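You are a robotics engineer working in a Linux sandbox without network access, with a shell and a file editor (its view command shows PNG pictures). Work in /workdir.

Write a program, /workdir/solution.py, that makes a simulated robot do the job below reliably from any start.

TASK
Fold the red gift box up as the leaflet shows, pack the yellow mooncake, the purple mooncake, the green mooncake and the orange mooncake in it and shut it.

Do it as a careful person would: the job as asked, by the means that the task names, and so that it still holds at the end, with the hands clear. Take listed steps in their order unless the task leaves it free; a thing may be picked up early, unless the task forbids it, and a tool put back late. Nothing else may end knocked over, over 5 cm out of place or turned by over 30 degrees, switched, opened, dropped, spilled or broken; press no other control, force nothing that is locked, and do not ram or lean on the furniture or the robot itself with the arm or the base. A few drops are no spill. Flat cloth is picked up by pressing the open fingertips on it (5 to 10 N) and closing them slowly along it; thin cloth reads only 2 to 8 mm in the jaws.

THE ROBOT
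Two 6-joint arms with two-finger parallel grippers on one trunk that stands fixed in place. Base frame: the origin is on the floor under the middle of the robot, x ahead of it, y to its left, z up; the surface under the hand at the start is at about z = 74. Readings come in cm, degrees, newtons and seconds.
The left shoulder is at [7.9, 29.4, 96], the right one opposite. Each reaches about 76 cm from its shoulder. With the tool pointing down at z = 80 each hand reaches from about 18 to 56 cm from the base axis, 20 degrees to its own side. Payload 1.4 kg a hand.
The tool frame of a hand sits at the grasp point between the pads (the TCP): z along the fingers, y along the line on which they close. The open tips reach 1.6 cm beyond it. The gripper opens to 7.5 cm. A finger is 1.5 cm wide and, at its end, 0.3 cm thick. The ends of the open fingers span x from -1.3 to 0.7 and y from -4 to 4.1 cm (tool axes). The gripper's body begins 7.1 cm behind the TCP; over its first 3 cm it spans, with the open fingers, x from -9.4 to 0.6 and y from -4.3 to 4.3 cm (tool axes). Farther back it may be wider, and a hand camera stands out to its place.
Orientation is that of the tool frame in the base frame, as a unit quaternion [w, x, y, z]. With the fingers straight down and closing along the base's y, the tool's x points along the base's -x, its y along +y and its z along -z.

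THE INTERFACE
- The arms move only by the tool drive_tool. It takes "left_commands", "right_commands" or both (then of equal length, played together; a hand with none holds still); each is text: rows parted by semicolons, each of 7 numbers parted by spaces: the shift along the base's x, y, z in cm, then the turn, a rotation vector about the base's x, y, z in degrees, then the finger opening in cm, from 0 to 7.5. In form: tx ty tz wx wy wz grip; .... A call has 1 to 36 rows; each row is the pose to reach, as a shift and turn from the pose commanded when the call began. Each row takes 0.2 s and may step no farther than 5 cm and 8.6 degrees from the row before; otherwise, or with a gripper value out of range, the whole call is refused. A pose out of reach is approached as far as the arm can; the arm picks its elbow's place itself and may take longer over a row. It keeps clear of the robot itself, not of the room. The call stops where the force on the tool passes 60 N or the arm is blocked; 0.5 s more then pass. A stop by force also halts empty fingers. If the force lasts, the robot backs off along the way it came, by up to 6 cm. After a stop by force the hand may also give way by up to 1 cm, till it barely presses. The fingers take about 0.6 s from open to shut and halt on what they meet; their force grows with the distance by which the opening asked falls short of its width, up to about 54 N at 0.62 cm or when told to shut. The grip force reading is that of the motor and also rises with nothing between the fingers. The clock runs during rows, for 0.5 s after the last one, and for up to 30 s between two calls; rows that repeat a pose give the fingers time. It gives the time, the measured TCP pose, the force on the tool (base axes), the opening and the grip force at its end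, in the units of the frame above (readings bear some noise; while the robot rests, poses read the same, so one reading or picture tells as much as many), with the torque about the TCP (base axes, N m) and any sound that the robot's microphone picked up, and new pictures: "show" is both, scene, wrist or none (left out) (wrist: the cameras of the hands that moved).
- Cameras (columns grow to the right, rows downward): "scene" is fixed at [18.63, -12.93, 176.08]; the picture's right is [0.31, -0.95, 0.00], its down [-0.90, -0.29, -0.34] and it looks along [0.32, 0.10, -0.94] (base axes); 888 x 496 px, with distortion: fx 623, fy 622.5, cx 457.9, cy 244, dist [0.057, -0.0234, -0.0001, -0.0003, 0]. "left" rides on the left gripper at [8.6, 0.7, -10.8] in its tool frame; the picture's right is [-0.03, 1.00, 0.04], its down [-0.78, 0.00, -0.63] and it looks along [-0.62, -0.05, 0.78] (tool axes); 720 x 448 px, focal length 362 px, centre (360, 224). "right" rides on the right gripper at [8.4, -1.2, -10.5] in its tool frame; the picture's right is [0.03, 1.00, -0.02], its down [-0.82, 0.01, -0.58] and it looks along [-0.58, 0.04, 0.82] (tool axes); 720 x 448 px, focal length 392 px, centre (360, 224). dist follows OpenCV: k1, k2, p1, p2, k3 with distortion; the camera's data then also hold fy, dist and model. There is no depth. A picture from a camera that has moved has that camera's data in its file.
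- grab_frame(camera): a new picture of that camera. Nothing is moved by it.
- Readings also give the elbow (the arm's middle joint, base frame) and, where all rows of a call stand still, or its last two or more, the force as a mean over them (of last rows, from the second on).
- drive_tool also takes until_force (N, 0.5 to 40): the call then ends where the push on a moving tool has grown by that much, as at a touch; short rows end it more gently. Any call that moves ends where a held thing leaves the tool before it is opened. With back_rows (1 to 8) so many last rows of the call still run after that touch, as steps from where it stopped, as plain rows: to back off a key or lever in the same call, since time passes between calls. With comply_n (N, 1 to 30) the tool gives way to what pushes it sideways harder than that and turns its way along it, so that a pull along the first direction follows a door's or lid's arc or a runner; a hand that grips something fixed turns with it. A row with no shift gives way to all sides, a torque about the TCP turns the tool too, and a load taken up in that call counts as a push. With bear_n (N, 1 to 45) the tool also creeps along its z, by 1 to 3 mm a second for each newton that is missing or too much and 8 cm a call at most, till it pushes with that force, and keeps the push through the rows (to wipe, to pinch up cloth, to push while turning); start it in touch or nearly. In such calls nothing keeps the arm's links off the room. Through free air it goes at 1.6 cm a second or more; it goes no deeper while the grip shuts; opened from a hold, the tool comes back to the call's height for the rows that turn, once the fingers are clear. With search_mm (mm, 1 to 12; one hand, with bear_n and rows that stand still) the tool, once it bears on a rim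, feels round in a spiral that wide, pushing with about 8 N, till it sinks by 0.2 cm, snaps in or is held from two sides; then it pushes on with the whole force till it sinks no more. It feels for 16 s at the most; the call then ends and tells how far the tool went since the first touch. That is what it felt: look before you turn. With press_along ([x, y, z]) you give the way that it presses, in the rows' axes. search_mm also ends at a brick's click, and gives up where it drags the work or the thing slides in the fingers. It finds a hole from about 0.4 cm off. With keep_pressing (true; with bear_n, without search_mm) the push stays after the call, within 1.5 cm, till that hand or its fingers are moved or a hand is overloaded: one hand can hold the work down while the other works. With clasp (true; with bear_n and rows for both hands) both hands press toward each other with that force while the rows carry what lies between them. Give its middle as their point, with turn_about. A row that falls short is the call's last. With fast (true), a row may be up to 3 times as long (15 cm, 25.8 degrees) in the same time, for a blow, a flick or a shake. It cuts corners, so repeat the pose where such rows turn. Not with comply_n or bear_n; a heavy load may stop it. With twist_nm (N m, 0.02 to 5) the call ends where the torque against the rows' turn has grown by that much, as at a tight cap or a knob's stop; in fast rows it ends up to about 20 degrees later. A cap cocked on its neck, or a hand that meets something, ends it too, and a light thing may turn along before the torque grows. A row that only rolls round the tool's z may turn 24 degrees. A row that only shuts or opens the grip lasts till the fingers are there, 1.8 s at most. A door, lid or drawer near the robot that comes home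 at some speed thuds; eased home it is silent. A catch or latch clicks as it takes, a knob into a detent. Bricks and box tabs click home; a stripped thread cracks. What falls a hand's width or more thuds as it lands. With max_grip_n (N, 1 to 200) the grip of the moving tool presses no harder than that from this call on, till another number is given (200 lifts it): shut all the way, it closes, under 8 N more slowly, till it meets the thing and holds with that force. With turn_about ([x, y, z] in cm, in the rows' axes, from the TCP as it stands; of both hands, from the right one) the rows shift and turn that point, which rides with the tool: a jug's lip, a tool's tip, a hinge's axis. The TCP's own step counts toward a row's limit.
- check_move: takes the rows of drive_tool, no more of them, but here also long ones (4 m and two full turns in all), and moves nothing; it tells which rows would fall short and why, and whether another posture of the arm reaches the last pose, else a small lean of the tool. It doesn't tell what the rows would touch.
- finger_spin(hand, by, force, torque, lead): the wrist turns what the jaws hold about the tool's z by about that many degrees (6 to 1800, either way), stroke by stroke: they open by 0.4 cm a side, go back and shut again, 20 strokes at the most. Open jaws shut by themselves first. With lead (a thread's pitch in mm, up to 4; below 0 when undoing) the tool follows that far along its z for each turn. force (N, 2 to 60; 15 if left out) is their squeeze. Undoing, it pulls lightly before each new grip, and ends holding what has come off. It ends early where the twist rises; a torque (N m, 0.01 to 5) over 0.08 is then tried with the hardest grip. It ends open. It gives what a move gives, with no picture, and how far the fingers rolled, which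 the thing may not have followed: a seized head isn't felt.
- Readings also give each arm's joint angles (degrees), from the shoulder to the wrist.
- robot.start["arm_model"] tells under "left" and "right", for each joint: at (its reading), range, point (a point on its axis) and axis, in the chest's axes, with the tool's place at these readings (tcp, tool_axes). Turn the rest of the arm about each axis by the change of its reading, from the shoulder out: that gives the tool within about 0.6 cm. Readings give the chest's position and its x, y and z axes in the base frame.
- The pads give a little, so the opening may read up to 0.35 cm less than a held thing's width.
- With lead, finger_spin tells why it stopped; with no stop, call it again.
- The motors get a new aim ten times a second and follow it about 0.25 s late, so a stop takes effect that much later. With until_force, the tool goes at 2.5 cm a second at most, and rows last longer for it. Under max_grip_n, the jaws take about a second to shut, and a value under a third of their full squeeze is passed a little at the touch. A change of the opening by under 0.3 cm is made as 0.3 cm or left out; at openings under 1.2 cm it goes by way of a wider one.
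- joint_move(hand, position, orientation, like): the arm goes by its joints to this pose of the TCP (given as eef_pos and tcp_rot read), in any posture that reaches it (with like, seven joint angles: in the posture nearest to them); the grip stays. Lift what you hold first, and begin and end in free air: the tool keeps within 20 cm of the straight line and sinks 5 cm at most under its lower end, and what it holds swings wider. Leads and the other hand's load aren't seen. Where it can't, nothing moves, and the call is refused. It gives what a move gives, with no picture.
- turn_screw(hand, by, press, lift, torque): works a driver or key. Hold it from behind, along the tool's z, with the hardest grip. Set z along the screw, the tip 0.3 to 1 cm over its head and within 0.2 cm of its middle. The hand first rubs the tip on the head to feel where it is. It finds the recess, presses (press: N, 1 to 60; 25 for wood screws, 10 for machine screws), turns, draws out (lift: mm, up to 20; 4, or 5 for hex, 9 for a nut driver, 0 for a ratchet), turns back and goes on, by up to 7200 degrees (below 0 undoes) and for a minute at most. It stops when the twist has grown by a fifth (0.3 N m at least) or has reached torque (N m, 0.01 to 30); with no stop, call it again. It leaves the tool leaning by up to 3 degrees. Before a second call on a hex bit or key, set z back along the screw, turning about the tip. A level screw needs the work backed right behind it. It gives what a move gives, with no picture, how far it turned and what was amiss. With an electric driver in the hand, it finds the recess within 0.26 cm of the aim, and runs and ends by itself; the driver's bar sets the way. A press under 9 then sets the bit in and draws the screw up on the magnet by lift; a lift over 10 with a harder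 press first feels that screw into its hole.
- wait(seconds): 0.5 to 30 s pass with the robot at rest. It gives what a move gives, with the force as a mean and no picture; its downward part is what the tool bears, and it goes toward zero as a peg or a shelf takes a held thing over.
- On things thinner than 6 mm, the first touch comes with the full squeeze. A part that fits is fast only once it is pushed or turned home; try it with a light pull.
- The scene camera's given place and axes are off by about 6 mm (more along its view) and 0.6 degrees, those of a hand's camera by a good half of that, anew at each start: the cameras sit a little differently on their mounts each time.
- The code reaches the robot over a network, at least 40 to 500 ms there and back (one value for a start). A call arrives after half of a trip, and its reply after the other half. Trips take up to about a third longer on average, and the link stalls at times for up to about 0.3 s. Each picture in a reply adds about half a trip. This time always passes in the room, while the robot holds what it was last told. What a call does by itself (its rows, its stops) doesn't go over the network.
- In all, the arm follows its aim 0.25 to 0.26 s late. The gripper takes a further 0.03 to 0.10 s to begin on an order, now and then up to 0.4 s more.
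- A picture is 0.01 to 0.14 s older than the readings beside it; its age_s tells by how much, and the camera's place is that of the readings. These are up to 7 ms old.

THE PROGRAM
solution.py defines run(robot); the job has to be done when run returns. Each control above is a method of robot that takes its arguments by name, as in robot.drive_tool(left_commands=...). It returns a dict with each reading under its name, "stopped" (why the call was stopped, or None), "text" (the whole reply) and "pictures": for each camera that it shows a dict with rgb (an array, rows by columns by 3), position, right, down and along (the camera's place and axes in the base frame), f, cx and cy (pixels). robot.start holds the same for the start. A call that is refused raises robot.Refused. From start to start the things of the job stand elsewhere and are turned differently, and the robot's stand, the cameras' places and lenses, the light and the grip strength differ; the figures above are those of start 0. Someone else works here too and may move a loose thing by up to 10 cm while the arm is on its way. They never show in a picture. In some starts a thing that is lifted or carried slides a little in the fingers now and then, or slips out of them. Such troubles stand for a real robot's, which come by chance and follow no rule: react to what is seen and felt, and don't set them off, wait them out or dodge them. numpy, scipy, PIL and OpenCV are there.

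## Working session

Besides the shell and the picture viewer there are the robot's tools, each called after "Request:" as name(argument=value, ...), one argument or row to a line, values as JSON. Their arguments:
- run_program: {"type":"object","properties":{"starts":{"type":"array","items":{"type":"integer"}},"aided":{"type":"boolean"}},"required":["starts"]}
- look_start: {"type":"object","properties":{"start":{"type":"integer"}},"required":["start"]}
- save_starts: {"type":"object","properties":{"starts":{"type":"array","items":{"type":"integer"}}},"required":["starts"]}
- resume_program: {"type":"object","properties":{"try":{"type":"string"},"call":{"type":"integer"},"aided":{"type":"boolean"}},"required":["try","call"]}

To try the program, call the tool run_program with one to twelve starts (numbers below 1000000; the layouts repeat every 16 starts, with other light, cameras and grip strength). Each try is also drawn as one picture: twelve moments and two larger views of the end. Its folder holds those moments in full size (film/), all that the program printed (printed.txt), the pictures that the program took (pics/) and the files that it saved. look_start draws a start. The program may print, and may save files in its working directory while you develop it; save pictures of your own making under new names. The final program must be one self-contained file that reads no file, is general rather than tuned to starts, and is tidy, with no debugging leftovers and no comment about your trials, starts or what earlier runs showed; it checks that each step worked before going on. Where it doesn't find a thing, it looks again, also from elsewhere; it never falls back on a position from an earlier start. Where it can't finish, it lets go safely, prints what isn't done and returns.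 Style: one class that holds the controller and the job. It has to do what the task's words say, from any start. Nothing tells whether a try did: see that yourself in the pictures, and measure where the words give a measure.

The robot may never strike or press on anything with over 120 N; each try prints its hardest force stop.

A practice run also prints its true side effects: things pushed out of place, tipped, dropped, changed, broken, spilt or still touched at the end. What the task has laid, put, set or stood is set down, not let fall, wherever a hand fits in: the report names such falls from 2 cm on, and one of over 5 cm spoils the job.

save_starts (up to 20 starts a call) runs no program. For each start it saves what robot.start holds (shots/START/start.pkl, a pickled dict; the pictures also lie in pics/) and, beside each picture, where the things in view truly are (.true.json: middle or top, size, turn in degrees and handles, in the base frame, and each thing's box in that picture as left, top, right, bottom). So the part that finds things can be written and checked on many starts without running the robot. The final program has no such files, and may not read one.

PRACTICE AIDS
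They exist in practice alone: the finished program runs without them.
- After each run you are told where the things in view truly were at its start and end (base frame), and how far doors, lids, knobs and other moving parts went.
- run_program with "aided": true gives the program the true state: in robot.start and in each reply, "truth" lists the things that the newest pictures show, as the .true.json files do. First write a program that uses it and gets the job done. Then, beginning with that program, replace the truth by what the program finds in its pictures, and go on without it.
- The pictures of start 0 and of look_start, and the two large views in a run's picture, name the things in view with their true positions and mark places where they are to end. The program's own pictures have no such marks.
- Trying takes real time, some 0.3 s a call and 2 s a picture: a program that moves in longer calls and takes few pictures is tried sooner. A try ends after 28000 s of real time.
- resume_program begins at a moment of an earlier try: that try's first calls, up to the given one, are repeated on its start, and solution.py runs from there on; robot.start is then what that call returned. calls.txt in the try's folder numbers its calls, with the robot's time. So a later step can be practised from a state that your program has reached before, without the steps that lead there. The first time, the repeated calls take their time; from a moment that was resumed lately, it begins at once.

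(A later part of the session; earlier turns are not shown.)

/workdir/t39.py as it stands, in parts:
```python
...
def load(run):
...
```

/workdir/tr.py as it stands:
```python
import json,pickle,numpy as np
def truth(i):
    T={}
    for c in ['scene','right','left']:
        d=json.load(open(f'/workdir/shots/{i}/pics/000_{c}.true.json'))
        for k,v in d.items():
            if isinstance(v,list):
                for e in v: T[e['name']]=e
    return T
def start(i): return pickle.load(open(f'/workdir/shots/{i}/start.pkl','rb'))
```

```bash
cd /workdir && cat go.sh st.sh build.sh dev.py rp.py lg.sh; cat solution.py; nproc
```

```text
# usage: go.sh "step;step" [try call]
cd /workdir; sh build.sh; python3 -c "import job" || exit 1
R=None; [ -n "$2" ] && R="('$2',$3)"
cat > solution.py <<EOT
import sys; sys.path.insert(0,'/workdir')
from dev import *
def run(robot): Dev(robot).go("""$1""".split(';'),$R)
EOT
S1="s.survey();s.make_room()";S2="s.fold_end_walls()";S3="s.fold_ears()";S4="s.fold_side_walls()";S5="s.pack_cakes()";S6="s.fold_lid_flaps()";S7="s.close_box()"
cd /workdir; cat src/*.py > job.py
from job import *
import pickle,time,os,sys,traceback,shutil
np.set_printoptions(suppress=True,linewidth=220,precision=1)
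def fm(v): return ','.join('%.1f'%x for x in v)
def ab(n): return ''.join(x[0] for x in n.split()) if n!='lid' else 'lid'
class Spy:
    def __init__(s,robot,job): s.robot=robot;s.job=job;s.start=robot.start;s.Refused=robot.Refused
    def __getattr__(s,n):
        f=getattr(s.robot,n)
        def g(**k):
            s.job.n+=1;r=f(**k);s.job.note(r);return r
        return g
class Dev(GiftBoxJob):
    def __init__(s,robot):
        s.n=0;s.T={};s.fresh={};s.f=open('log.txt','w');s.nobs=0
        super().__init__(Spy(robot,s));s.note(robot.start);shutil.copy('/workdir/job.py','job_used.py')
    def log(s,*a): print(*a,file=s.f,flush=True)
    def note(s,r):
        for e in r.get('truth') or []:
            n=e['name'].replace('red gift box ','');s.T[n]=e;s.fresh[n]=s.n
        ex={k:v for k,v in r.items() if not k.startswith(('left_','right_','chest','stopped in')) and 'allow a turn' not in k and k not in('text','t','truth','pictures','arm_model') and v}
        if ex: s.log('   !!',ex)
        elif re.search('click|thud|crack|sound|heard',r.get('text','')): s.log('   !! snd',re.findall('.{0,30}(?:click|thud|crack).{0,30}',r['text']))
    def tru(s,since,changed=False):
        o=[];last=s.__dict__.setdefault('last',{})
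        for n,e in s.T.items():
            if s.fresh[n]<since: continue
            if 'now' in e: v='%s=%.0f'%(ab(n),e['now']);key=np.array([e['now']/2.])
            elif n=='red gift box': v='box(%.1f %.1f %.1f %d t%d)'%(*e['centre'],e['yaw']+90,e['tilt']);key=np.r_[np.array(e['centre'])*4,e['yaw']/1.5,e['tilt']/1.5]
            elif 'cake' in n and 'red gift box' in s.T and np.linalg.norm(np.subtract(e['centre'],s.T['red gift box']['centre']))<8 and n.split()[0] not in [c[0] for c in s.carried.values()]:
                b=s.T['red gift box'];p=np.subtract(e['centre'],b['centre'])@turn(Z*(b['yaw']+90));v='%s[%.1f %.1f %.1f]'%(n[:3],*p);key=np.r_[p*1.5,0,0]
            elif 'cake' in n: v='%s(%.1f %.1f %.1f %d t%d)'%(n[:3],*e['centre'],e['yaw'],e['tilt']);key=np.r_[np.array(e['centre'])*4,e['yaw']/2,e['tilt']/2]
            else: continue
            if n not in last or np.abs(key-last[n]).max()>=1:
                if n in last or 'now' not in e or abs(e['now'])>2: o.append(v)
                last[n]=key
        return ' '.join(o)
    def play(s,hand,rws,**k):
        rows={hand:rws}
        who=[f.name for f in traceback.extract_stack() if f.name not in('play','move','<lambda>')][-1];info=[]
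        for h,R in rows.items():
            ob=s.obstacles(h);c=np.min([s.clearance(h,m,g,ob,0 if who=='travel' else 9) for m,g,_ in R[::2]+R[-1:]],0);M=np.array([m for m,_,_ in R])
            lim=''.join(str(i+1) for i in np.flatnonzero(((M<=LOWEST+.01)|(M>=HIGHEST-.01)).any(0)))
            info.append(' '.join('%s:%.1f'%(n,v) for n,v in zip(('arm','card','table','trunk','leaf'),c) if v<(.5 if n!='card' or who=='travel' else -9))+(' LIM'+lim if lim else ''))
        try: super().play(hand,rws,**k)
        finally:
            for h,i in zip(rows,info):
                open('joints.txt','a').write(' '.join(map(str,[s.n,who,h,*s.aim[h].round(2),*s.motors(h).round(2),*s.drag[h].round(2),*s.push[h].round(1)]))+'\n')
                p=s.tip(h)[0];e=p-s.tip(h,s.aim[h])[0];t=s.tru(s.n);dull=who in('travel','let_up','hold_down') and not i and not t and np.abs(e).max()<1.3
                s.log('%s%3d %s'%('.' if dull else ' ',s.n,who[:9]),h[0],fm(p),'e',fm(e),'w%.1f'%s.width(h)+(' g%.1f'%s.reading[h+'_gripper_force'] if who=='pick' else ''),'F%.1f'%np.linalg.norm(s.push[h]) if who=='follow' else '',i,t)
    def view(s,*a):
        v=super().view(*a);t=s.tru(s.n)
        if t: s.log(' %3d view'%s.n,t)
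        return v
    def observe(s,*cams,views=(),**kw):
        n0=s.n;views=list(views)+[s.view(c) for c in cams];t=time.process_time()
        pickle.dump(dict(state=s.state.copy(),doubt=s.doubt.copy(),T={k:v for k,v in s.T.items() if s.fresh[k]>=n0},reading={k:v for k,v in s.reading.items() if k!='pictures'},cakes=s.cakes,red_level=s.red_level,
            views=[(v.camera,dict(v.picture,rgb=cv2.imencode('.jpg',v.picture['rgb'],[1,97,cv2.IMWRITE_JPEG_SAMPLING_FACTOR,cv2.IMWRITE_JPEG_SAMPLING_FACTOR_444])[1])) for v in views]),open('obs%03d.pkl'%s.n,'wb'))
        r=super().observe(views=views,**kw);b=s.T.get('red gift box');sd=np.sqrt(np.diag(s.doubt))
        d=s.state[:4]-(np.r_[b['centre'][:2],b['centre'][2]-.15,b['yaw']+90] if b else 0)
        s.log(' %3d OBS %s %.2f'%(s.n,''.join(v.camera[0] for v in views),r),fm(d),*['%s=%.0f%s%s'%(ab(n),s.angle(n),'?' if sd[i]>4 else '','(%.0f)'%s.T[n]['now'] if s.fresh.get(n,-1)>=n0 and abs(s.T[n]['now']-s.angle(n))>3 else '') for n,i in CREASE.items() if abs(s.angle(n))>3 or (s.fresh.get(n,-1)>=n0 and abs(s.T[n]['now'])>3)],'%.1fs'%(time.process_time()-t))
        s.mark()
        return r
    def go(s,steps,resume=None):
        if resume:
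            d=pickle.load(open('/workdir/runs/%s/at%03d.pkl'%resume,'rb'));d.pop('T');d.pop('fresh');s.__dict__.update(d)
            for h in SIDE: s.commanded[h]=s.read_tcp(h)
            for h in SIDE: s.play(h,[(s.aim[h],s.grip[h],s.push[h])]*2)
        for st in steps:
            s.log('==',st,'from call',s.n,'t',s.reading['t'])
            try: exec(st,globals(),dict(s=s))
            except Exception: s.log('EXC',repr(sys.exc_info()[1]),[(f.name,f.lineno) for f in traceback.extract_tb(sys.exc_info()[2])][2:]);break
            s.mark()
        s.last={};s.log('END',s.n,'t%d'%s.reading['t'],s.tru(0))
    def refind(s):
        s.log('NOTE refind',s.n);super().refind()
    def mark(s):
        pickle.dump({k:v for k,v in s.__dict__.items() if k not in('robot','f','reading')},open('at%03d.pkl'%s.n,'wb'))
    def measure(s,view,place,*a):
        r=super().measure(view,place,*a);T=[(np.linalg.norm(place[:2]-e['centre'][:2]),k,e) for k,e in s.T.items() if 'cake' in k]
        if T: d,k,e=min(T,key=lambda t:t[0]);s.log(' %3d MEAS'%s.n,k[:3],'d%.1f'%d,'%.2f err %s y%.0f sz%.1f h%d'%(r.score,fm(r.place[:2]-e['centre'][:2]),wrap(r.place[3]-e['yaw'],90),r.size-e['size'][0],r.hue) if r else 'NONE')
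        return r
    def lies_at(s,place):
        r=super().lies_at(place)
        if not r: s.log('NOTE not in box',s.n)
        return r
    def until(s,aim,done,action,*a):
        k=[]
        def act():
            s.log('--',aim,s.n,'AGAIN%d'%len(k) if k else '');s.mark();k.append(1)
            try: return action()
            except Unfinished as e: s.log('NOTE',s.n,str(e)[:90]);raise
        super().until(aim,done,act,*a)
    def wall(s,h,tag):
        o,t,i=[s.T[h+' '+n]['now'] for n in SIDE_WALL]
        s.log('  W',tag,'w%.2f'%s.width(h),o,t,'Y%.3f'%(9.8+6.3*cos(o)+.7*cos(o+t)+6.4*cos(o+t+i)),'z%.3f'%(6.3*sin(o)+.7*sin(o+t)+6.4*sin(o+t+i)-.15*abs(cos(o+t+i))),s.T[h+' back ear']['now'],s.T['red gift box']['tilt'],s.clicks or '')
    def dwell(s,*a):
        super().dwell(*a);f=sys._getframe(1)
        if f.f_code.co_name=='seat_tabs' and s.T: s.wall(f.f_locals['hand'],fm(s.push[f.f_locals['hand']]))
    def snap(s,h,name,target,half=40):
        v=s.view(h);P=s.frame(h)[0]+s.frame(h)[1]@target;px=project(v.picture,s.camera_pose(s.state,v),P)
        im=cv2.getRectSubPix(v.picture['rgb'],(3*half,2*half),tuple(map(float,px)))
        cv2.imwrite(name+'.png',cv2.resize(im,(600,400),interpolation=cv2.INTER_CUBIC)[...,::-1])
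ALL='s.survey();s.make_room();s.fold_end_walls();s.fold_ears();s.fold_side_walls();s.pack_cakes();s.fold_lid_flaps();s.close_box()'
"compact report of the last (or given) batch"
import sys,glob,re,os
n=sys.argv[1] if len(sys.argv)>1 else sorted(os.listdir('runs'))[-1][:3]
for d in sorted(glob.glob('runs/%s*'%n),key=lambda d:int(d.split('start')[1])):
    print('##',d[5:]);step=''
    if not os.path.exists(d+'/log.txt'): continue
    k=0
    for l in open(d+'/log.txt'):
        l=re.sub(' +',' ',l.strip());w=l.split()
        if l.startswith('=='): step=w[1][2:12]+'@'+w[4];continue
        if ' OBS ' in l:
            e=[float(x) for x in w[4].split(',')];bad=[m[0] for m in re.finditer(r'\w+=(-?\d+)\??\((-?\d+)\)',l) if abs(int(m[1])-int(m[2]))>14]
            if float(w[3])>.6 and not bad and max(map(abs,e[:3]))<1.5 and abs((e[3]+180)%360-180)<3.5: continue
            l=' '.join(w[:5]+bad)
        elif 'click' in l: continue
        elif l.startswith('!!'): l=re.sub(r"hand out of reach, approached as far as the arm can|; the commanded pose.*|[{}']|row \d+:? ?",'',l)[:100]
        elif not re.search('AGAIN|EXC|^END|NONE|NOTE',l): continue
        k+=1
        if k<14 or re.match('EXC|END',l): print(' ',step,l[:330 if l[:3]=='END' else 200]);step=''
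# usage: lg.sh run from to
awk -v a=$2 -v b=$3 '{l=$0;sub(/^\./,"",l);split(l,w," ");if(w[1]~/^[0-9]+$/)n=w[1]+0;if(n>=a&&n<=b&&($0!~/^\./||ENVIRON["ALL"]))print}' runs/$1/log.txt | sed 's/  */ /g' | cut -c1-${W:-150}
import sys; sys.path.insert(0,'/workdir')
from dev import *
def run(robot): Dev(robot).go("""s.release();s.open_lid('left');s.release();s.shut_lid('left')""".split(';'),('102_start14',834))
2
```

```bash
cd /workdir && cat sim.py t20.py t23.py t32.py | cut -c1-260
```

```text
from job import *
import traceback,tr
np.set_printoptions(suppress=True,linewidth=220,precision=1)
def fm(v): return ','.join('%.1f'%x for x in v)
class R: pass
class Sim(GiftBoxJob):
    def __init__(s,place=(44,0,74,0),**ang):
        r=R();r.start=tr.start(0);s.aim=None;r.Refused=KeyError
        super().__init__(r);s.state[:4]=place;s.leaflet=np.array([80,0,74,0.]);s.warn=[];s.set(**ang)
        for h in SIDE: s.aim[h]=s.solve(h,Way((33,34,97),tool(0,15)),WORLD)
    def set(s,**ang):
        for n,i in CREASE.items():
            a=''.join(x[0] for x in n.split()) if n!='lid' else 'lid'
            if a in ang: s.state[i]=ang[a]
            if n[:4] in('left','righ') and a[1:] in ang: s.state[i]=ang[a[1:]]
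    def motors(s,h): return s.aim[h] if s.aim else super().motors(h)
    def width(s,h): return s.grip[h]
    def put(s,h,way,tips=False):
        m=s.solve(h,way);s.aim[h]=m;s.grip[h]=way.grip if way.grip is not None else s.grip[h];at,ax=s.tip(h)
        c=s.clearance(h,m,s.grip[h],s.obstacles(h),0 if tips else 9)
        return np.r_[np.linalg.norm(at-way.at),np.linalg.norm(turn_of(ax@way.axes.T)),c]
    def gaps(s,h,skip=2.0):
        "gap of the hand (without the last cm of the fingers) to each panel"
        b=s.body(h);tip,ax=true_links(s.state,h,s.aim[h])[3];b=b[(b[:,:3]-tip)@ax[:,2]<-skip]
        T,S=panel_frames(s.state);o={}
        for i,n in enumerate(NAMES):
            l=(b[:,:3]-S[i])@T[i];out=np.maximum((BOUNDS[i,:,:2]@l[:,:2].T-BOUNDS[i,:,2:]).max(0),0)
            o[n]=(np.hypot(out,l[:,2]-.15)-.15-b[:,3]).min()
        return o
    def near(s,h,lim=.3,skip=2.0): return ' '.join('%s:%.1f'%(''.join(x[0] for x in n.split()),g) for n,g in s.gaps(h,skip).items() if g<lim)
    def solve(s,h,way,place=None):
        m=super().solve(h,way,place);at,ax=s.tip(h,m,place)
        s.miss=np.maximum(getattr(s,'miss',0),[np.linalg.norm(at-way.at),np.linalg.norm(turn_of(ax@way.axes.T))]);return m
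    def play(s,h,rows,**k):
        who='>'.join(f.name for f in traceback.extract_stack() if f.name not in('play','move','<module>','<lambda>','attempt'))
        ob=s.obstacles(h);c=np.min([s.clearance(h,m,g,ob,0 if who.endswith('travel') else 9) for m,g,_ in rows[::2]+rows[-1:]],0)
        w=' '.join('%s:%.1f'%(n,v) for n,v in zip(('arm','card','table','trunk','leaf'),c) if v<(.3 if n!='card' or who.endswith('travel') else -9))
        if s.miss[0]>.3 or s.miss[1]>5: w+=' miss %.1fcm %.0fdeg'%tuple(s.miss)
        if getattr(s,'watch',None) and not who.endswith('travel'):
            o={}
            for r in rows:
                s.aim[h],s.grip[h]=r[:2]
                for n,g in s.gaps(h).items(): o[n]=min(g,o.get(n,9))
            w+=''.join(' %s:%.1f'%(''.join(x[0] for x in n.split()),g) for n,g in o.items() if g<1.2 and re.search(s.watch,n))
        if w: s.warn.append('%s %s %s'%(who,h[0],w))
        s.miss=np.zeros(2);s.aim[h],s.grip[h],s.push[h]=rows[-1]
    def room(s,*a,**k):
        m=getattr(s,'miss',np.zeros(2));r=super().room(*a,**k);s.miss=m;return r
    def bench(s,*a):
        r=super().bench(*a);s.miss=np.zeros(2);s.__dict__.setdefault('B',[]).append(r[[0,1,3]].astype(int).tolist());return r
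    def settle(s,h): pass
    def view(s,*a): pass
    def observe(s,*a,**k): s.doubt=np.diag(np.minimum(np.diag(s.doubt),1));return .9
    def dwell(s,*a): s.clicks=1
    def refind(s): pass
    def pinch(s,h,*a): s.squeeze(h,50)
from t23 import *
def one(i):
    T=tr.truth(i);b=T['red gift box'];s=Sim((*b['centre'][:2],b['centre'][2]-.15,wrap(b['yaw']+90)))
    s.leaflet=pickle.load(open('leaf.pkl','rb'))[i];s.leaflet[2]=s.state[2]
    s.table_front=s.on_table(s.obstacles('left')[0].data)[:,0].min()+2
    o='%d '%i
    try: s.fold_end_walls();s.fold_ears();s.fold_side_walls();s.fold_lid_flaps();s.close_box()
    except Unfinished as e: o+='EXC %s '%e
    if len(sys.argv)==2: print(s.state[:4],[w for w in s.warn if "leaf" in w])
    return o+str(s.B)+summary(s)
for l in Pool(2).map(one,list(map(int,sys.argv[1:])) or range(16),1): print(l[:400])
import os;os.environ['OMP_NUM_THREADS']=os.environ['OPENBLAS_NUM_THREADS']='1'
from sim import *
import sys,pickle
from multiprocessing import Pool
def summary(s):
    o={}
    for w in s.warn:
        p=w.split()[0].split('>');k=[x for x in p if x not in('travel','follow','steer','squeeze','until','bend','steady','hold_down','latch','let_go','slide_box')][-1]+':'+w.split()[1]
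        for n,v in re.findall(r'(trunk|leaf|arm):(\S+)',w):
            if float(v)<(-.6 if n=='arm' else 0): o[k,n]=min(o.get((k,n),9),float(v))
        m=re.search(r'miss (\S+)cm (\d+)',w)
        if m and (int(m[2])>7 if p[-1]!='travel' else int(m[2])>25): o[k,'deg']=max(o.get((k,'deg'),0),int(m[2]))
    return ' | '.join('%s %s%s'%(*k,v) for k,v in o.items())
def one(p):
    s=Sim((p[0],p[1],74,p[2]),bw=58,llw=25);s.leaflet[0]=110;s.slide_box=lambda *a:0
    try: s.push_front_wall('left');s.fold_ears();s.fold_side_walls();s.fold_lid_flaps();s.close_box()
    except Unfinished as e: return str(p)+' EXC '+str(e)
    return str(p)+' '+summary(s)
if __name__=='__main__':
    for l in Pool(2).map(one,[(44,0,0),(41,0,0),(38,0,0),(47,0,0),(44,6,0),(44,12,0),(44,0,10),(44,0,-10),(41,0,-10),(41,6,-10),(41,-6,-10),(41,-6,-18),(41,6,10),(41,6,18),(41,12,0),(41,12,10)],1): print(l[:420])
from t23 import *
def one(p):
    s=Sim((p[0],p[1],73.6,p[2]),bw=58,llw=0);s.leaflet=pickle.load(open('leaf.pkl','rb'))[8];s.slide_box=lambda *a:0;s.first='right';s.bench=lambda *a:s.state[:4]
    try: s.push_front_wall('left');s.fold_ears();s.fold_side_walls();s.fold_lid_flaps();s.close_box()
    except Unfinished as e: return str(p)+' EXC '+str(e)
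    return str(p)+' '+summary(s)
for l in Pool(2).map(one,[(43,4,-3),(42,0,-6),(42,-4,-9),(42,-8,-12),(41,-8,-3),(41,-4,6),(44,-4,6),(40,-12,-15)],1): print(l[:520])
```

```bash
cd /workdir && cat src/a_head.py | head -120; python3 rp.py 097 | grep -A16 'start8' | cut -c1-220
```

```text
"""Folds a roll-end gift box from its flat blank, packs four mooncakes and shuts the lid.

Lengths are in cm and angles in degrees.  The box frame has its origin on the table under the
middle of the box floor, X toward the lid and Y to the left.  Hand poses are those of the point
between the fingertips.  They are written for the left hand and mirrored for the right one.
"""
import re
from collections import namedtuple

import cv2
import numpy as np
from scipy.spatial import cKDTree
from scipy.spatial.distance import cdist
from scipy.spatial.transform import Rotation

X, Y, Z = np.eye(3)
SIDE = {'left': 1, 'right': -1}
OTHER = {'left': 'right', 'right': 'left'}
CAKE_HUES = {'purple': (215, 340), 'green': (75, 200), 'yellow': (13, 75), 'orange': (13, 75)}   # the last two go alike
TABLE, TABLE_HALF = 74, 62
CAKE_HEIGHT = 2.4
CAKE_GRIP = 2       # N; well under what dents a cake, as the jaws pass it at the touch
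SLOPES = (22, 42)   # of the fingers, to pass the front wall and the open lid with a cake
LEAFLET_HALF, LEAFLET_LENGTH, LEAFLET_LEAN = 21, 29.7, 27

# A waypoint; what is left out stays as it was.  `push` is the force that the fingertips exert.
Way = namedtuple('Way', 'at axes grip push', defaults=(None,) * 4)


def turn(vector):
    """Rotation matrix of a rotation vector."""
    return cv2.Rodrigues(np.radians(np.asarray(vector, float)))[0]


def turn_of(matrix):
    """Rotation vector of a rotation matrix."""
    return Rotation.from_matrix(matrix).as_rotvec(degrees=True)


def sin(angle):
    return np.sin(np.radians(angle))


def cos(angle):
    return np.cos(np.radians(angle))


def bearing(x, y):
    return np.degrees(np.arctan2(y, x))


def wrap(angle, period=360):
    return (angle + period / 2) % period - period / 2


def tool(yaw=0, ahead=0, inward=0):
    """Tool axes: fingers down, tipped away from the camera, tipped to the right, then yawed."""
    return turn(Z * yaw) @ turn(-X * inward) @ turn(-Y * ahead) @ DOWN


def beads(start, end, radii, count):
    """A row of spheres, each as x, y, z, radius."""
    return np.c_[np.linspace(start, end, count), np.linspace(*radii, count)]


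# ---------------------------------------------------------------------------- the arm

DOWN = np.diag([-1., 1, -1])
UPPER_ARM, FOREARM, WRIST_LINK = 26.4, np.array([24.5, 0, 6]), 7.4
WRIST_TO_TIP, TCP_TO_TIP = np.array([4.4, 0, 18.23]), 1.6
LOWEST = np.array([-146, -86, -72, -176, -86, -115.])
HIGHEST = np.array([146, 116, 83, -3, 86, 115.])
STIFFNESS = np.array([80, 80, 80, 10, 10, 10.])        # N m per radian

FINGER = np.vstack([beads([.3, .2, -.25], [-.6, 1.2, -6.6], (.25, 1.2), 8),
                    beads([-.4, .2, -.25], [-5, 1, -5.4], (.25, 1), 8),
                    beads([-1.2, .5, -2.6], [-2.8, 1.2, -6.6], (.5, 1.2), 3),
                    beads([-4.6, 1.1, -6.9], [-8.3, 1.1, -6.9], (1.1, 1.1), 3)])
FINGER_EDGES = np.array([[x, k * (.35 + .28 * up), -up] for up in np.arange(0, 6.1, .25)
                         for x in (.55, -.65 - up) for k in (1, -1)])
PALM = np.vstack([beads([x, -3.2, -9], [x, 3.2, -9], (1.2, 1.2), 4) for x in (-.6, -3.1, -5.7, -8.2)]
                 + [beads([-4.4, 0, -12.1], [-4.4, 0, -19.6], (3, 3), 4),
                    beads([0, .3, -13.3], [7, .9, -13.3], (.8, .8), 5), [[9, 1, -13.3, 2]]])
HEEL = np.array([.6, 0, -8.7])                         # the palm's edge on the camera's side
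EYE = np.array([8.4, .8, -12.3])
WRIST = np.array([[8, 0, -7.4, 3.4], [6, 0, -7.4, 3.4], [3, 0, -3, 3], [0, -1, 0, 3.6], [0, 1, 0, 3.6]])
LOWER_LINK = beads([3, 0, 6], [22, 0, 6], (3.3, 3), 7)
UPPER_LINK = beads([0, 0, 10], [0, 0, UPPER_ARM], (4.2, 4.5), 5)
TRUNK = np.array([[-10, -43.7, 76.5], [17.6, 43.7, 86.8]])      # with the gap that the robot keeps


def shoulder(hand):
    return np.array([6, 30 * SIDE[hand], 96.])


def links(hand, joints):
    """Origin and axes of the upper arm, the forearm, the wrist and the fingertips."""
    swing = turn(Z * joints[0])
    upper, fore, wrist = (swing @ turn(Y * pitch) for pitch in np.cumsum(joints[1:4]))
    axes = wrist @ turn(X * joints[4]) @ turn(Z * joints[5]) @ DOWN
    root = shoulder(hand) + 2 * swing[:, 0]
    elbow = root + UPPER_ARM * upper[:, 2]
    knuckle = elbow + fore @ FOREARM
    tip = knuckle - WRIST_LINK * wrist[:, 2] + axes @ WRIST_TO_TIP
    return (root, upper), (elbow, fore), (knuckle, wrist), (tip, axes)


def jacobian(hand, joints):
    """Motion of the fingertips (shift, then turn) per radian of each joint."""
    (root, upper), (elbow, _), (knuckle, wrist), (tip, axes) = links(hand, joints)
    centre = tip - axes @ WRIST_TO_TIP
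    about = np.array([Z, upper[:, 1], upper[:, 1], upper[:, 1], wrist[:, 0], -axes[:, 2]])
    arms = tip - np.array([shoulder(hand), root, elbow, knuckle, centre, centre])
    return np.c_[np.cross(about, arms), about].T


def solve_arm(hand, tip, axes, offsets=0):
    """Motor angles for a fingertip pose; at the joints' limits the place counts more than the axes."""
    centre = tip - axes @ WRIST_TO_TIP - shoulder(hand)
    swing = bearing(*centre[:2])
## 097_start8
  survey()@0 3 OBS l 0.59 -0.4,0.1,0.2,-1.0
   5 OBS l 0.54 -0.2,-0.0,0.3,-1.0
   EXC Unfinished('the left hand has no free way') [('survey', 949), ('travel', 922)]
   END 6 t10 box(23.3 -22.5 73.8 -40 t0) yel(29.8 1.9 74.9 -100 t0) gre(49.8 -13.6 74.9 99 t0) ora(4.3 -59.7 74.9 1 t0)
## 097_start10
  fold_end_w@169 266 OBS lrs 0.77 0.1,0.8,-0.2,0.3 rfe=-40?(0)
   -- fold the front wall 267 AGAIN1
   282 OBS lrs 0.77 -0.1,0.5,-0.2,0.2 rfe=-40?(0)
   306 OBS lrs 0.81 -0.0,0.7,-0.2,0.4 rfe=-40?(-1)
  fold_ears(@307 326 OBS ls 0.83 -0.1,0.8,-0.2,0.2 rfe=-40?(-1)
   345 OBS rs 0.90 0.0,0.7,-0.2,0.6 rfe=-40?(-1)
   348 OBS rs 0.89 -0.1,0.8,-0.2,0.6 rfe=-40?(-1)
   351 OBS rs 0.88 -0.1,0.7,-0.1,0.5 rfe=-40?(-1)
  close_box(@798 END 846 t1517 box(45.9 -1.1 74.6 -5 t0) yel[-2.0 -3.7 1.3] pur[3.5 -3.5 1.3] gre[3.5 3.4 1.3] ora[-1.7 3.5 1.3] low=90 lwt=89 rfe=90 liw=90 lfe=90 lbe=90 row=90 rwt=90 fw=89 riw=89 bw=91 llw=99 lid=91 rb
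## 097_start12
  make_room(@24 51 MEAS yel d8.0 NONE
```

Request:
look_start(
  start=8,
)

```text
t: 0.0
left_eef_pos: [27.1, -2.07, 94.91]
left_tcp_rot: [0.005, 0.007, 1.0, 0.0]
left_wrist_force: [-0.3, 0.6, -0.2]
left_torque: [-0.02, -0.03, 0.0]
left_width: 7.49
left_gripper_force: 0.1
left_joint angles: [51.7, 31.1, 0.0, 71.7, 76.8, 90.4, 50.9]
left_elbow: [15.69, 17.7, 118.6]
right_eef_pos: [35.03, -38.85, 94.67]
right_tcp_rot: [0.0, -0.007, 1.0, -0.003]
right_wrist_force: [0.9, 0.2, 0.0]
right_torque: [-0.01, 0.0, 0.01]
right_width: 7.49
right_gripper_force: 0.1
right_joint angles: [-14.6, 16.4, 0.0, 93.3, 70.2, 90.4, -15.4]
right_elbow: [15.09, -32.39, 121.27]
chest position: [0.0, 0.01, 96.0]
chest axes: [[1.0, -0.0005, 0.0], [0.0005, 1.0, 0.0], [0.0, 0.0, 1.0]]
pictures: runs/125_start8/pics/000_scene.png, runs/125_start8/pics/000_right.png, runs/125_start8/pics/000_left.png
```

```bash
cd /workdir && python3 -c "
import tr,pickle,numpy as np
np.set_printoptions(suppress=True,precision=1)
T=tr.truth(8)
for k,e in T.items():
    if 'now' not in e: print(k,{a:b for a,b in e.items() if a in('centre','yaw','size','top')})
L=pickle.load(open('leaf.pkl','rb'))
for i in range(16): print(i,L[i])
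" | cut -c1-200
```

```text
red gift box {'centre': [23.3, -22.5, 73.8], 'size': [19.6, 12.8, 0.3], 'yaw': -130.0}
yellow mooncake {'centre': [29.8, 1.9, 74.9], 'size': [5.2, 5.2, 2.5], 'yaw': -100.0}
red gift box inside {'top': [23.6, -22.8, 74.0], 'size': [15.2, 10.1], 'yaw': -130.0}
green mooncake {'centre': [49.8, -13.6, 74.9], 'size': [5.2, 5.2, 2.5], 'yaw': 99.0}
orange mooncake {'centre': [4.3, -59.7, 74.9], 'size': [5.2, 5.2, 2.5], 'yaw': 1.0}
leaflet {'centre': [54.3, -49.0, 86.9], 'size': [42.0, 19.3, 26.5], 'yaw': -127.0}
0 [72.   4.  73.8 -0.3]
1 [ 62.  -10.   72.9 -12.7]
2 [62.  12.  74.6 18. ]
3 [ 76.  -10.   74.8  -0.5]
4 [ 68.   -8.   72.9 -13.7]
5 [ 68.  -12.   74.6 -10. ]
6 [80.  24.  72.9 13.2]
7 [78.  26.  75.  14.9]
8 [ 46.  -42.   73.7 -38.9]
9 [68.  18.  73.6  7.8]
10 [74.   4.  74.1  3.1]
11 [82.  10.  74.7 -0. ]
12 [ 72.  -18.   73.2  -7. ]
13 [64.  12.  74.7  3.6]
14 [76.   4.  73.4  3. ]
15 [ 64.  -10.   74.4   1.6]
```

View /workdir/runs/125_start8/pics/000_scene.png

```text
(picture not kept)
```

```bash
cd /workdir && . ./st.sh && sh go.sh "$S1;$S2;$S3;$S4;$S5;$S6;$S7;s.clear_hands()" && cat solution.py && cp -r src src_126
```

```text
import sys; sys.path.insert(0,'/workdir')
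from dev import *
def run(robot): Dev(robot).go("""s.survey();s.make_room();s.fold_end_walls();s.fold_ears();s.fold_side_walls();s.pack_cakes();s.fold_lid_flaps();s.close_box();s.clear_hands()""".split(';'),None)
```

Request:
run_program(
  starts=[33,34,35,36,37,38,39,41,44,45,46,47],
  aided=true,
)

```text
start 33: the program ran to its end; ended at 1910 s after 1087 calls; force stops 0; side effects: none; picture: runs/126_start33/film.png
truly, at the start (base frame, cm): red gift box middle [30.5, -1.2, 73.3], turned -144.0 degrees; yellow mooncake middle [48.1, -42.2, 74.3], turned -24.0 degrees; red gift box inside top [30.7, -1.5, 73.5], turned -144.0 degrees; purple mooncake middle [36.5, 33.6, 74.3], turned 79.0 degrees; green mooncake middle [40.3, -34.8, 74.3], turned 64.0 degrees; orange mooncake middle [59.5, 36.5, 74.3], turned -41.0 degrees; red gift box left front ear middle [34.9, 13.7, 73.3], turned to -0.0 degrees (shut 90.0, open 0.0); red gift box front wall middle [24.9, 6.5, 73.3], turned to 0.0 degrees (shut 90.0, open 0.0); red gift box left outer wall middle [41.0, 6.5, 73.3], turned to 0.0 degrees (shut 90.0, open 0.0); red gift box right outer wall middle [20.0, -8.9, 73.3], turned to 0.0 degrees (shut 90.0, open 0.0); red gift box right back ear middle [26.1, -16.1, 73.3], turned to 0.0 degrees (shut 90.0, open 0.0); red gift box right wall top middle [17.2, -10.9, 73.3], turned to 0.0 degrees (shut 90.0, open 0.0); red gift box left wall top middle [43.8, 8.6, 73.3], turned to 0.0 degrees (shut 90.0, open 0.0); red gift box right inner wall middle [14.4, -13.0, 73.3], turned to 0.0 degrees (shut 90.0, open 0.0); red gift box back wall middle [36.2, -8.9, 73.3], turned to -0.0 degrees (shut 90.0, open 0.0); red gift box left inner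 wall middle [46.6, 10.6, 73.3], turned to 0.0 degrees (shut 90.0, open 0.0)
truly, at the end (base frame, cm): red gift box middle [43.0, 4.3, 73.3], turned -100.0 degrees; red gift box left wall top middle [44.6, 13.7, 79.7], turned to 85.5 degrees (shut 90.0, open 0.0); red gift box left outer wall middle [44.6, 14.0, 76.5], turned to 89.6 degrees (shut 90.0, open 0.0); red gift box left inner wall middle [44.5, 13.3, 76.6], turned to 93.9 degrees (shut 90.0, open 0.0); red gift box left lid wing middle [44.4, 12.5, 77.1], turned to 98.0 degrees (shut 90.0, open 0.0); red gift box right wall top middle [41.4, -5.1, 79.6], turned to 93.7 degrees (shut 90.0, open 0.0); red gift box front wall middle [36.6, 5.4, 76.5], turned to 89.4 degrees (shut 90.0, open 0.0); red gift box lid middle [43.0, 4.3, 79.4], turned to 91.2 degrees (shut 90.0, open 0.0); red gift box right outer wall middle [41.3, -5.4, 76.5], turned to 89.6 degrees (shut 90.0, open 0.0); red gift box right inner wall middle [41.5, -4.7, 76.5], turned to 85.7 degrees (shut 90.0, open 0.0); red gift box right lid wing middle [41.6, -4.1, 77.1], turned to 93.4 degrees (shut 90.0, open 0.0); red gift box back wall middle [49.2, 3.2, 76.5], turned to 90.9 degrees (shut 90.0, open 0.0)
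truly, parts that move: red gift box left front ear turns from 90 (shut) to 0 (open) degrees: -0 at the start, -11.9 to 157.8 on the way, 89.6 at the end; red gift box front wall turns from 90 (shut) to 0 (open) degrees: 0 at the start, -0.2 to 140.6 on the way, 89.4 at the end; red gift box left outer wall turns from 90 (shut) to 0 (open) degrees: 0 at the start, -0.1 to 91.5 on the way, 89.6 at the end; red gift box right outer wall turns from 90 (shut) to 0 (open) degrees: 0 at the start, -0.1 to 90.5 on the way, 89.6 at the end; red gift box right back ear turns from 90 (shut) to 0 (open) degrees: 0 at the start, 0 to 149.2 on the way, 89.8 at the end; red gift box right wall top turns from 90 (shut) to 0 (open) degrees: 0 at the start, 0 to 95 on the way, 93.7 at the end; red gift box left wall top turns from 90 (shut) to 0 (open) degrees: 0 at the start, -0.1 to 90.4 on the way, 85.5 at the end; red gift box right inner wall turns from 90 (shut) to 0 (open) degrees: 0 at the start, -0.1 to 140 on the way, 85.7 at the end
Trying again to fold the right front ear, as the left hand has missed the card.

start 34: the program ran to its end; ended at 686 s after 359 calls; force stops 0; side effects: none; picture: runs/126_start34/film.png
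truly, at the start (base frame, cm): red gift box middle [31.3, 3.1, 75.1], turned -77.0 degrees; yellow mooncake middle [47.7, -17.3, 76.1], turned -56.0 degrees; red gift box inside top [31.7, 3.2, 75.2], turned -77.0 degrees; purple mooncake middle [26.5, 32.5, 76.1], turned -9.0 degrees; green mooncake middle [37.4, -28.9, 76.1], turned -58.0 degrees; orange mooncake middle [45.0, 39.2, 76.1], turned -109.0 degrees; red gift box right front ear middle [24.8, -11.0, 75.1], turned to -0.0 degrees (shut 90.0, open 0.0); red gift box right outer wall middle [34.2, -9.6, 75.1], turned to 0.0 degrees (shut 90.0, open 0.0); red gift box front wall middle [22.0, 1.0, 75.1], turned to 0.0 degrees (shut 90.0, open 0.0); red gift box right wall top middle [34.9, -13.0, 75.1], turned to 0.0 degrees (shut 90.0, open 0.0); red gift box right inner wall middle [35.7, -16.3, 75.1], turned to 0.0 degrees (shut 90.0, open 0.0); red gift box left wall top middle [27.6, 19.2, 75.1], turned to 0.0 degrees (shut 90.0, open 0.0); red gift box left outer wall middle [28.4, 15.8, 75.1], turned to 0.0 degrees (shut 90.0, open 0.0); red gift box left inner wall middle [26.8, 22.5, 75.1], turned to 0.0 degrees (shut 90.0, open 0.0); red gift box right back ear middle [43.2, -6.8, 75.1], turned to 0.0 degrees (shut 90.0, open 0.0); red gift box left back ear middle [37.7, 17.3, 75.1], turned to 0.0 degrees (shut 90.0, open 0.0)
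truly, at the end (base frame, cm): red gift box middle [41.9, -8.3, 75.1], turned -82.0 degrees; yellow mooncake middle [58.0, -38.1, 76.1], turned -99.0 degrees; red gift box inside top [42.3, -8.2, 75.2], turned -82.0 degrees; purple mooncake middle [41.4, 52.7, 76.1], turned -56.0 degrees; green mooncake middle [46.3, -41.3, 76.1], turned -107.0 degrees; orange mooncake middle [45.0, 39.2, 76.1], turned -109.0 degrees; red gift box right lid wing middle [54.8, -17.4, 86.7], turned to 27.1 degrees (shut 90.0, open 0.0); red gift box lid middle [54.2, -6.6, 86.1], turned to 0.1 degrees (shut 90.0, open 0.0); red gift box tuck flap middle [58.4, -6.0, 94.0], turned to 0.1 degrees (shut 90.0, open 0.0); red gift box right back ear middle [51.3, -19.4, 77.7], turned to 1.3 degrees (shut 90.0, open 0.0); red gift box back wall middle [49.8, -7.2, 77.8], turned to 61.5 degrees (shut 90.0, open 0.0); red gift box right outer wall middle [43.7, -21.1, 75.1], turned to 0.1 degrees (shut 90.0, open 0.0); red gift box right wall top middle [44.2, -24.6, 75.1], turned to -0.0 degrees (shut 90.0, open 0.0); red gift box right front ear middle [34.7, -21.8, 76.5], turned to 0.0 degrees (shut 90.0, open 0.0); red gift box left inner wall middle [39.2, 11.5, 75.1], turned to -0.0 degrees (shut 90.0, open 0.0); red gift box left front ear middle [31.3, 2.7, 76.5], turned to 0.5 degrees (shut 90.0, open 0.0)
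truly, parts that move: red gift box right front ear turns from 90 (shut) to 0 (open) degrees: -0 at the start, -0 to -0 on the way, 0 at the end; red gift box right outer wall turns from 90 (shut) to 0 (open) degrees: 0 at the start, 0 to 0.1 on the way, 0.1 at the end; red gift box front wall turns from 90 (shut) to 0 (open) degrees: 0 at the start, 0 to 56.4 on the way, 28.6 at the end; red gift box right wall top turns from 90 (shut) to 0 (open) degrees: 0 at the start, 0 to 0 on the way, -0 at the end; red gift box right inner wall turns from 90 (shut) to 0 (open) degrees: 0 at the start, 0 to 0 on the way, -0 at the end; red gift box left wall top turns from 90 (shut) to 0 (open) degrees: 0 at the start, 0 to 0 on the way, 0 at the end; red gift box left outer wall turns from 90 (shut) to 0 (open) degrees: 0 at the start, 0 to 0.1 on the way, 0 at the end; red gift box left inner wall turns from 90 (shut) to 0 (open) degrees: 0 at the start, 0 to 0 on the way, -0 at the end
Trying again to fold the front wall, as the left hand was stopped: row 1 (row 1: the arm would meet the other arm; short by 2.4 cm and 3.0 degrees).
In drawing back, the left hand was stopped: row 6 (row 6: the arm would meet the other arm; short by 0.9 cm and 0.0 degrees).
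Trying again to fold the front wall, as the left hand was stopped: row 1 (row 1: the arm would meet the other arm; short by 2.9 cm and 3.0 degrees).
Trying again to fold the front wall, as the left hand was stopped: row 1 (row 1: the arm would meet the other arm; short by 2.7 cm and 3.0 degrees).
In drawing back, the left hand was stopped: row 6 (row 6: the arm would meet the other arm; short by 1.0 cm and 0.0 degrees).

start 35: the program ran to its end; ended at 1583 s after 837 calls; force stops 0; side effects: none; picture: runs/126_start35/film.png
truly, at the start (base frame, cm): red gift box middle [41.1, -5.2, 75.0], turned -87.0 degrees; yellow mooncake middle [69.1, 21.0, 76.2], turned -87.0 degrees; red gift box inside top [41.5, -5.2, 75.2], turned -87.0 degrees; purple mooncake middle [35.0, -37.3, 76.2], turned 88.0 degrees; green mooncake middle [35.6, 38.4, 76.2], turned 167.0 degrees; orange mooncake middle [59.6, -29.0, 76.2], turned 36.0 degrees; red gift box left front ear middle [30.9, 6.6, 75.0], turned to -0.0 degrees (shut 90.0, open 0.0); red gift box left wall top middle [40.1, 11.3, 75.0], turned to 0.0 degrees (shut 90.0, open 0.0); red gift box left outer wall middle [40.3, 7.8, 75.0], turned to 0.0 degrees (shut 90.0, open 0.0); red gift box left inner wall middle [39.9, 14.7, 75.0], turned to 0.0 degrees (shut 90.0, open 0.0); red gift box front wall middle [31.6, -5.7, 75.0], turned to 0.0 degrees (shut 90.0, open 0.0); red gift box right front ear middle [32.4, -18.1, 75.0], turned to -0.0 degrees (shut 90.0, open 0.0); red gift box left back ear middle [49.8, 7.7, 75.0], turned to 0.0 degrees (shut 90.0, open 0.0); red gift box right outer wall middle [41.9, -18.2, 75.0], turned to 0.0 degrees (shut 90.0, open 0.0); red gift box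 right wall top middle [42.1, -21.6, 75.0], turned to 0.0 degrees (shut 90.0, open 0.0); red gift box right inner wall middle [42.3, -25.1, 75.0], turned to 0.0 degrees (shut 90.0, open 0.0)
truly, at the end (base frame, cm): red gift box middle [44.7, -1.3, 75.0], turned -92.0 degrees; red gift box right wall top middle [44.3, -10.9, 81.3], turned to 93.7 degrees (shut 90.0, open 0.0); red gift box right outer wall middle [44.3, -11.2, 78.2], turned to 89.6 degrees (shut 90.0, open 0.0); red gift box right inner wall middle [44.3, -10.5, 78.2], turned to 85.6 degrees (shut 90.0, open 0.0); red gift box right lid wing middle [44.4, -9.8, 78.8], turned to 96.4 degrees (shut 90.0, open 0.0); red gift box left wall top middle [45.0, 8.2, 81.3], turned to 90.4 degrees (shut 90.0, open 0.0); red gift box left front ear middle [41.5, 8.3, 78.1], turned to 89.6 degrees (shut 90.0, open 0.0); red gift box left outer wall middle [45.0, 8.5, 78.2], turned to 89.6 degrees (shut 90.0, open 0.0); red gift box left inner wall middle [45.0, 7.8, 78.2], turned to 89.0 degrees (shut 90.0, open 0.0); red gift box left lid wing middle [45.0, 7.2, 78.7], turned to 93.3 degrees (shut 90.0, open 0.0); red gift box lid middle [44.8, -1.4, 81.1], turned to 91.5 degrees (shut 90.0, open 0.0); red gift box front wall middle [38.3, -1.1, 78.2], turned to 89.6 degrees (shut 90.0, open 0.0); red gift box tuck flap middle [38.6, -1.1, 78.1], turned to 88.1 degrees (shut 90.0, open 0.0); red gift box back wall middle [51.0, -1.6, 78.2], turned to 90.7 degrees (shut 90.0, open 0.0)
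truly, parts that move: red gift box left front ear turns from 90 (shut) to 0 (open) degrees: -0 at the start, -10.7 to 152.3 on the way, 89.6 at the end; red gift box left wall top turns from 90 (shut) to 0 (open) degrees: 0 at the start, 0 to 95 on the way, 90.4 at the end; red gift box left outer wall turns from 90 (shut) to 0 (open) degrees: 0 at the start, -0.1 to 90.6 on the way, 89.6 at the end; red gift box left inner wall turns from 90 (shut) to 0 (open) degrees: 0 at the start, 0 to 137.2 on the way, 89 at the end; red gift box front wall turns from 90 (shut) to 0 (open) degrees: 0 at the start, 0 to 140 on the way, 89.6 at the end; red gift box right front ear turns from 90 (shut) to 0 (open) degrees: -0 at the start, -10.7 to 149.3 on the way, 89.6 at the end; red gift box left back ear turns from 90 (shut) to 0 (open) degrees: 0 at the start, 0 to 146 on the way, 89.7 at the end; red gift box right outer wall turns from 90 (shut) to 0 (open) degrees: 0 at the start, -0.1 to 90.6 on the way, 89.6 at the end

start 36: the program ran to its end; ended at 194 s after 136 calls; force stops 0; side effects: none; picture: runs/126_start36/film.png
truly, at the start (base frame, cm): red gift box middle [37.2, 1.9, 73.3], turned -87.0 degrees; yellow mooncake middle [52.5, 18.7, 74.3], turned -144.0 degrees; red gift box inside top [37.6, 1.9, 73.4], turned -87.0 degrees; purple mooncake middle [40.0, -32.6, 74.3], turned 38.0 degrees; green mooncake middle [28.5, -21.5, 74.3], turned 18.0 degrees; orange mooncake middle [44.8, 35.9, 74.3], turned -119.0 degrees; red gift box right front ear middle [28.4, -10.9, 73.3], turned to -0.0 degrees (shut 90.0, open 0.0); red gift box right outer wall middle [37.8, -11.1, 73.3], turned to 0.0 degrees (shut 90.0, open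 0.0); red gift box right wall top middle [38.0, -14.6, 73.3], turned to 0.0 degrees (shut 90.0, open 0.0); red gift box right inner wall middle [38.2, -18.0, 73.3], turned to 0.0 degrees (shut 90.0, open 0.0); red gift box left front ear middle [27.3, 13.8, 73.3], turned to -0.0 degrees (shut 90.0, open 0.0); red gift box left outer wall middle [36.6, 14.9, 73.3], turned to 0.0 degrees (shut 90.0, open 0.0); red gift box front wall middle [27.7, 1.4, 73.3], turned to 0.0 degrees (shut 90.0, open 0.0); red gift box left wall top middle [36.5, 18.3, 73.3], turned to 0.0 degrees (shut 90.0, open 0.0); red gift box left inner wall middle [36.3, 21.8, 73.3], turned to 0.0 degrees (shut 90.0, open 0.0); red gift box right back ear middle [47.2, -10.0, 73.3], turned to 0.0 degrees (shut 90.0, open 0.0)
truly, at the end (base frame, cm): red gift box middle [37.2, 1.9, 73.3], turned -87.0 degrees; yellow mooncake middle [52.5, 18.7, 74.3], turned -144.0 degrees; red gift box inside top [37.6, 1.9, 73.4], turned -87.0 degrees; purple mooncake middle [44.6, -45.1, 74.3], turned -23.0 degrees; green mooncake middle [22.4, -20.7, 74.3], turned 17.0 degrees; orange mooncake middle [46.1, 42.5, 74.3], turned -162.0 degrees; red gift box right front ear middle [28.4, -10.9, 73.3], turned to -0.0 degrees (shut 90.0, open 0.0); red gift box right inner wall middle [38.2, -18.0, 73.3], turned to 0.0 degrees (shut 90.0, open 0.0); red gift box right wall top middle [38.0, -14.6, 73.3], turned to 0.0 degrees (shut 90.0, open 0.0); red gift box right outer wall middle [37.8, -11.1, 73.3], turned to 0.0 degrees (shut 90.0, open 0.0); red gift box front wall middle [27.7, 1.4, 73.3], turned to 0.0 degrees (shut 90.0, open 0.0); red gift box left inner wall middle [36.3, 21.8, 73.3], turned to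 0.0 degrees (shut 90.0, open 0.0); red gift box left wall top middle [36.5, 18.3, 73.3], turned to 0.0 degrees (shut 90.0, open 0.0); red gift box right back ear middle [47.2, -10.0, 73.3], turned to 0.0 degrees (shut 90.0, open 0.0); red gift box left outer wall middle [36.6, 14.9, 73.3], turned to 0.0 degrees (shut 90.0, open 0.0); red gift box left front ear middle [27.3, 13.8, 73.3], turned to -0.0 degrees (shut 90.0, open 0.0)
truly, parts that move: red gift box right front ear turns from 90 (shut) to 0 (open) degrees: -0 at the start, -0 to -0 on the way, -0 at the end; red gift box right outer wall turns from 90 (shut) to 0 (open) degrees: 0 at the start, 0 to 0 on the way, 0 at the end; red gift box right wall top turns from 90 (shut) to 0 (open) degrees: 0 at the start, 0 to 0 on the way, 0 at the end; red gift box right inner wall turns from 90 (shut) to 0 (open) degrees: 0 at the start, 0 to 0 on the way, 0 at the end; red gift box left front ear turns from 90 (shut) to 0 (open) degrees: -0 at the start, -0 to -0 on the way, -0 at the end; red gift box left outer wall turns from 90 (shut) to 0 (open) degrees: 0 at the start, 0 to 0 on the way, 0 at the end; red gift box front wall turns from 90 (shut) to 0 (open) degrees: 0 at the start, 0 to 0 on the way, 0 at the end; red gift box left wall top turns from 90 (shut) to 0 (open) degrees: 0 at the start, 0 to 0 on the way, 0 at the end

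start 37: the program ran to its end; ended at 824 s after 470 calls; force stops 0; side effects: none; picture: runs/126_start37/film.png
truly, at the start (base frame, cm): red gift box middle [32.4, -5.8, 75.0], turned -108.0 degrees; yellow mooncake middle [38.5, 33.1, 76.0], turned -167.0 degrees; red gift box inside top [32.7, -5.9, 75.1], turned -108.0 degrees; purple mooncake middle [34.0, -49.9, 76.0], turned 70.0 degrees; green mooncake middle [47.4, -32.9, 76.0], turned -75.0 degrees; orange mooncake middle [50.1, 15.8, 76.0], turned 141.0 degrees; red gift box left front ear middle [27.2, 8.9, 75.0], turned to -0.0 degrees (shut 90.0, open 0.0); red gift box right wall top middle [27.2, -21.5, 75.0], turned to 0.0 degrees (shut 90.0, open 0.0); red gift box right back ear middle [37.5, -20.5, 75.0], turned to 0.0 degrees (shut 90.0, open 0.0); red gift box right inner wall middle [26.2, -24.7, 75.0], turned to 0.0 degrees (shut 90.0, open 0.0); red gift box right outer wall middle [28.3, -18.2, 75.0], turned to 0.0 degrees (shut 90.0, open 0.0); red gift box front wall middle [23.3, -2.9, 75.0], turned to 0.0 degrees (shut 90.0, open 0.0); red gift box left outer wall middle [36.4, 6.5, 75.0], turned to 0.0 degrees (shut 90.0, open 0.0); red gift box left wall top middle [37.5, 9.9, 75.0], turned to 0.0 degrees (shut 90.0, open 0.0); red gift box left inner wall middle [38.5, 13.1, 75.0], turned to 0.0 degrees (shut 90.0, open 0.0); red gift box right lid wing middle [47.1, -22.2, 75.0], turned to 0.0 degrees (shut 90.0, open 0.0)
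truly, at the end (base frame, cm): red gift box middle [58.1, -0.4, 75.0], turned -103.0 degrees; yellow mooncake middle [38.5, 33.1, 76.0], turned -167.0 degrees; red gift box inside top [58.5, -0.5, 75.1], turned -103.0 degrees; purple mooncake middle [34.0, -49.9, 76.0], turned 70.0 degrees; green mooncake middle [47.0, -41.7, 76.0], turned -109.0 degrees; orange mooncake middle [49.2, 40.2, 76.0], turned 105.0 degrees; red gift box left outer wall middle [61.0, 12.3, 75.0], turned to 0.0 degrees (shut 90.0, open 0.0); red gift box left wall top middle [61.8, 15.7, 75.0], turned to 0.0 degrees (shut 90.0, open 0.0); red gift box left back ear middle [68.7, 9.9, 77.5], turned to 1.0 degrees (shut 90.0, open 0.0); red gift box left lid wing middle [72.9, 7.3, 86.0], turned to 26.1 degrees (shut 90.0, open 0.0); red gift box left inner wall middle [62.5, 19.0, 75.0], turned to -0.0 degrees (shut 90.0, open 0.0); red gift box left front ear middle [51.7, 13.8, 75.5], turned to 0.0 degrees (shut 90.0, open 0.0); red gift box back wall middle [66.1, -2.2, 77.6], turned to 55.8 degrees (shut 90.0, open 0.0); red gift box lid middle [71.3, -3.4, 85.3], turned to -0.3 degrees (shut 90.0, open 0.0); red gift box front wall middle [48.9, 1.7, 75.5], turned to 9.3 degrees (shut 90.0, open 0.0); red gift box tuck flap middle [76.2, -4.5, 92.8], turned to 0.1 degrees (shut 90.0, open 0.0)
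truly, parts that move: red gift box left front ear turns from 90 (shut) to 0 (open) degrees: -0 at the start, -0 to 0.1 on the way, 0 at the end; red gift box right wall top turns from 90 (shut) to 0 (open) degrees: 0 at the start, 0 to 0.1 on the way, 0.1 at the end; red gift box right back ear turns from 90 (shut) to 0 (open) degrees: 0 at the start, 0 to 0 on the way, -0 at the end; red gift box right inner wall turns from 90 (shut) to 0 (open) degrees: 0 at the start, 0 to 0 on the way, -0 at the end; red gift box right outer wall turns from 90 (shut) to 0 (open) degrees: 0 at the start, 0 to 0.5 on the way, 0 at the end; red gift box front wall turns from 90 (shut) to 0 (open) degrees: 0 at the start, -0.2 to 23.6 on the way, 9.3 at the end; red gift box left outer wall turns from 90 (shut) to 0 (open) degrees: 0 at the start, 0 to 0.1 on the way, 0 at the end; red gift box left wall top turns from 90 (shut) to 0 (open) degrees: 0 at the start, 0 to 0 on the way, 0 at the end
Trying again to fold the front wall, as I could not fold the front wall.
Trying again to fold the front wall, as I could not fold the front wall.
Trying again to fold the front wall, as I could not fold the front wall.

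start 38: the program ran to its end; ended at 1485 s after 896 calls; force stops 0; side effects: none; picture: runs/126_start38/film.png
truly, at the start (base frame, cm): red gift box middle [45.2, 13.5, 73.2], turned -53.0 degrees; yellow mooncake middle [69.6, -20.7, 74.2], turned 40.0 degrees; red gift box inside top [45.5, 13.8, 73.4], turned -53.0 degrees; purple mooncake middle [53.0, 46.9, 74.2], turned -135.0 degrees; green mooncake middle [58.6, -10.8, 74.2], turned 88.0 degrees; orange mooncake middle [39.5, 40.7, 74.2], turned -163.0 degrees; red gift box left inner wall middle [33.1, 29.3, 73.2], turned to 0.0 degrees (shut 90.0, open 0.0); red gift box left wall top middle [35.2, 26.6, 73.2], turned to 0.0 degrees (shut 90.0, open 0.0); red gift box left outer wall middle [37.3, 23.8, 73.2], turned to 0.0 degrees (shut 90.0, open 0.0); red gift box left front ear middle [30.2, 17.6, 73.2], turned to -0.0 degrees (shut 90.0, open 0.0); red gift box left back ear middle [45.2, 29.1, 73.2], turned to 0.0 degrees (shut 90.0, open 0.0); red gift box front wall middle [37.6, 7.7, 73.2], turned to 0.0 degrees (shut 90.0, open 0.0); red gift box back wall middle [52.8, 19.4, 73.2], turned to -0.0 degrees (shut 90.0, open 0.0); red gift box left lid wing middle [53.6, 33.9, 73.2], turned to 0.0 degrees (shut 90.0, open 0.0); red gift box lid middle [60.2, 25.1, 73.2], turned to -0.0 degrees (shut 90.0, open 0.0); red gift box right front ear middle [45.2, -2.0, 73.2], turned to -0.0 degrees (shut 90.0, open 0.0)
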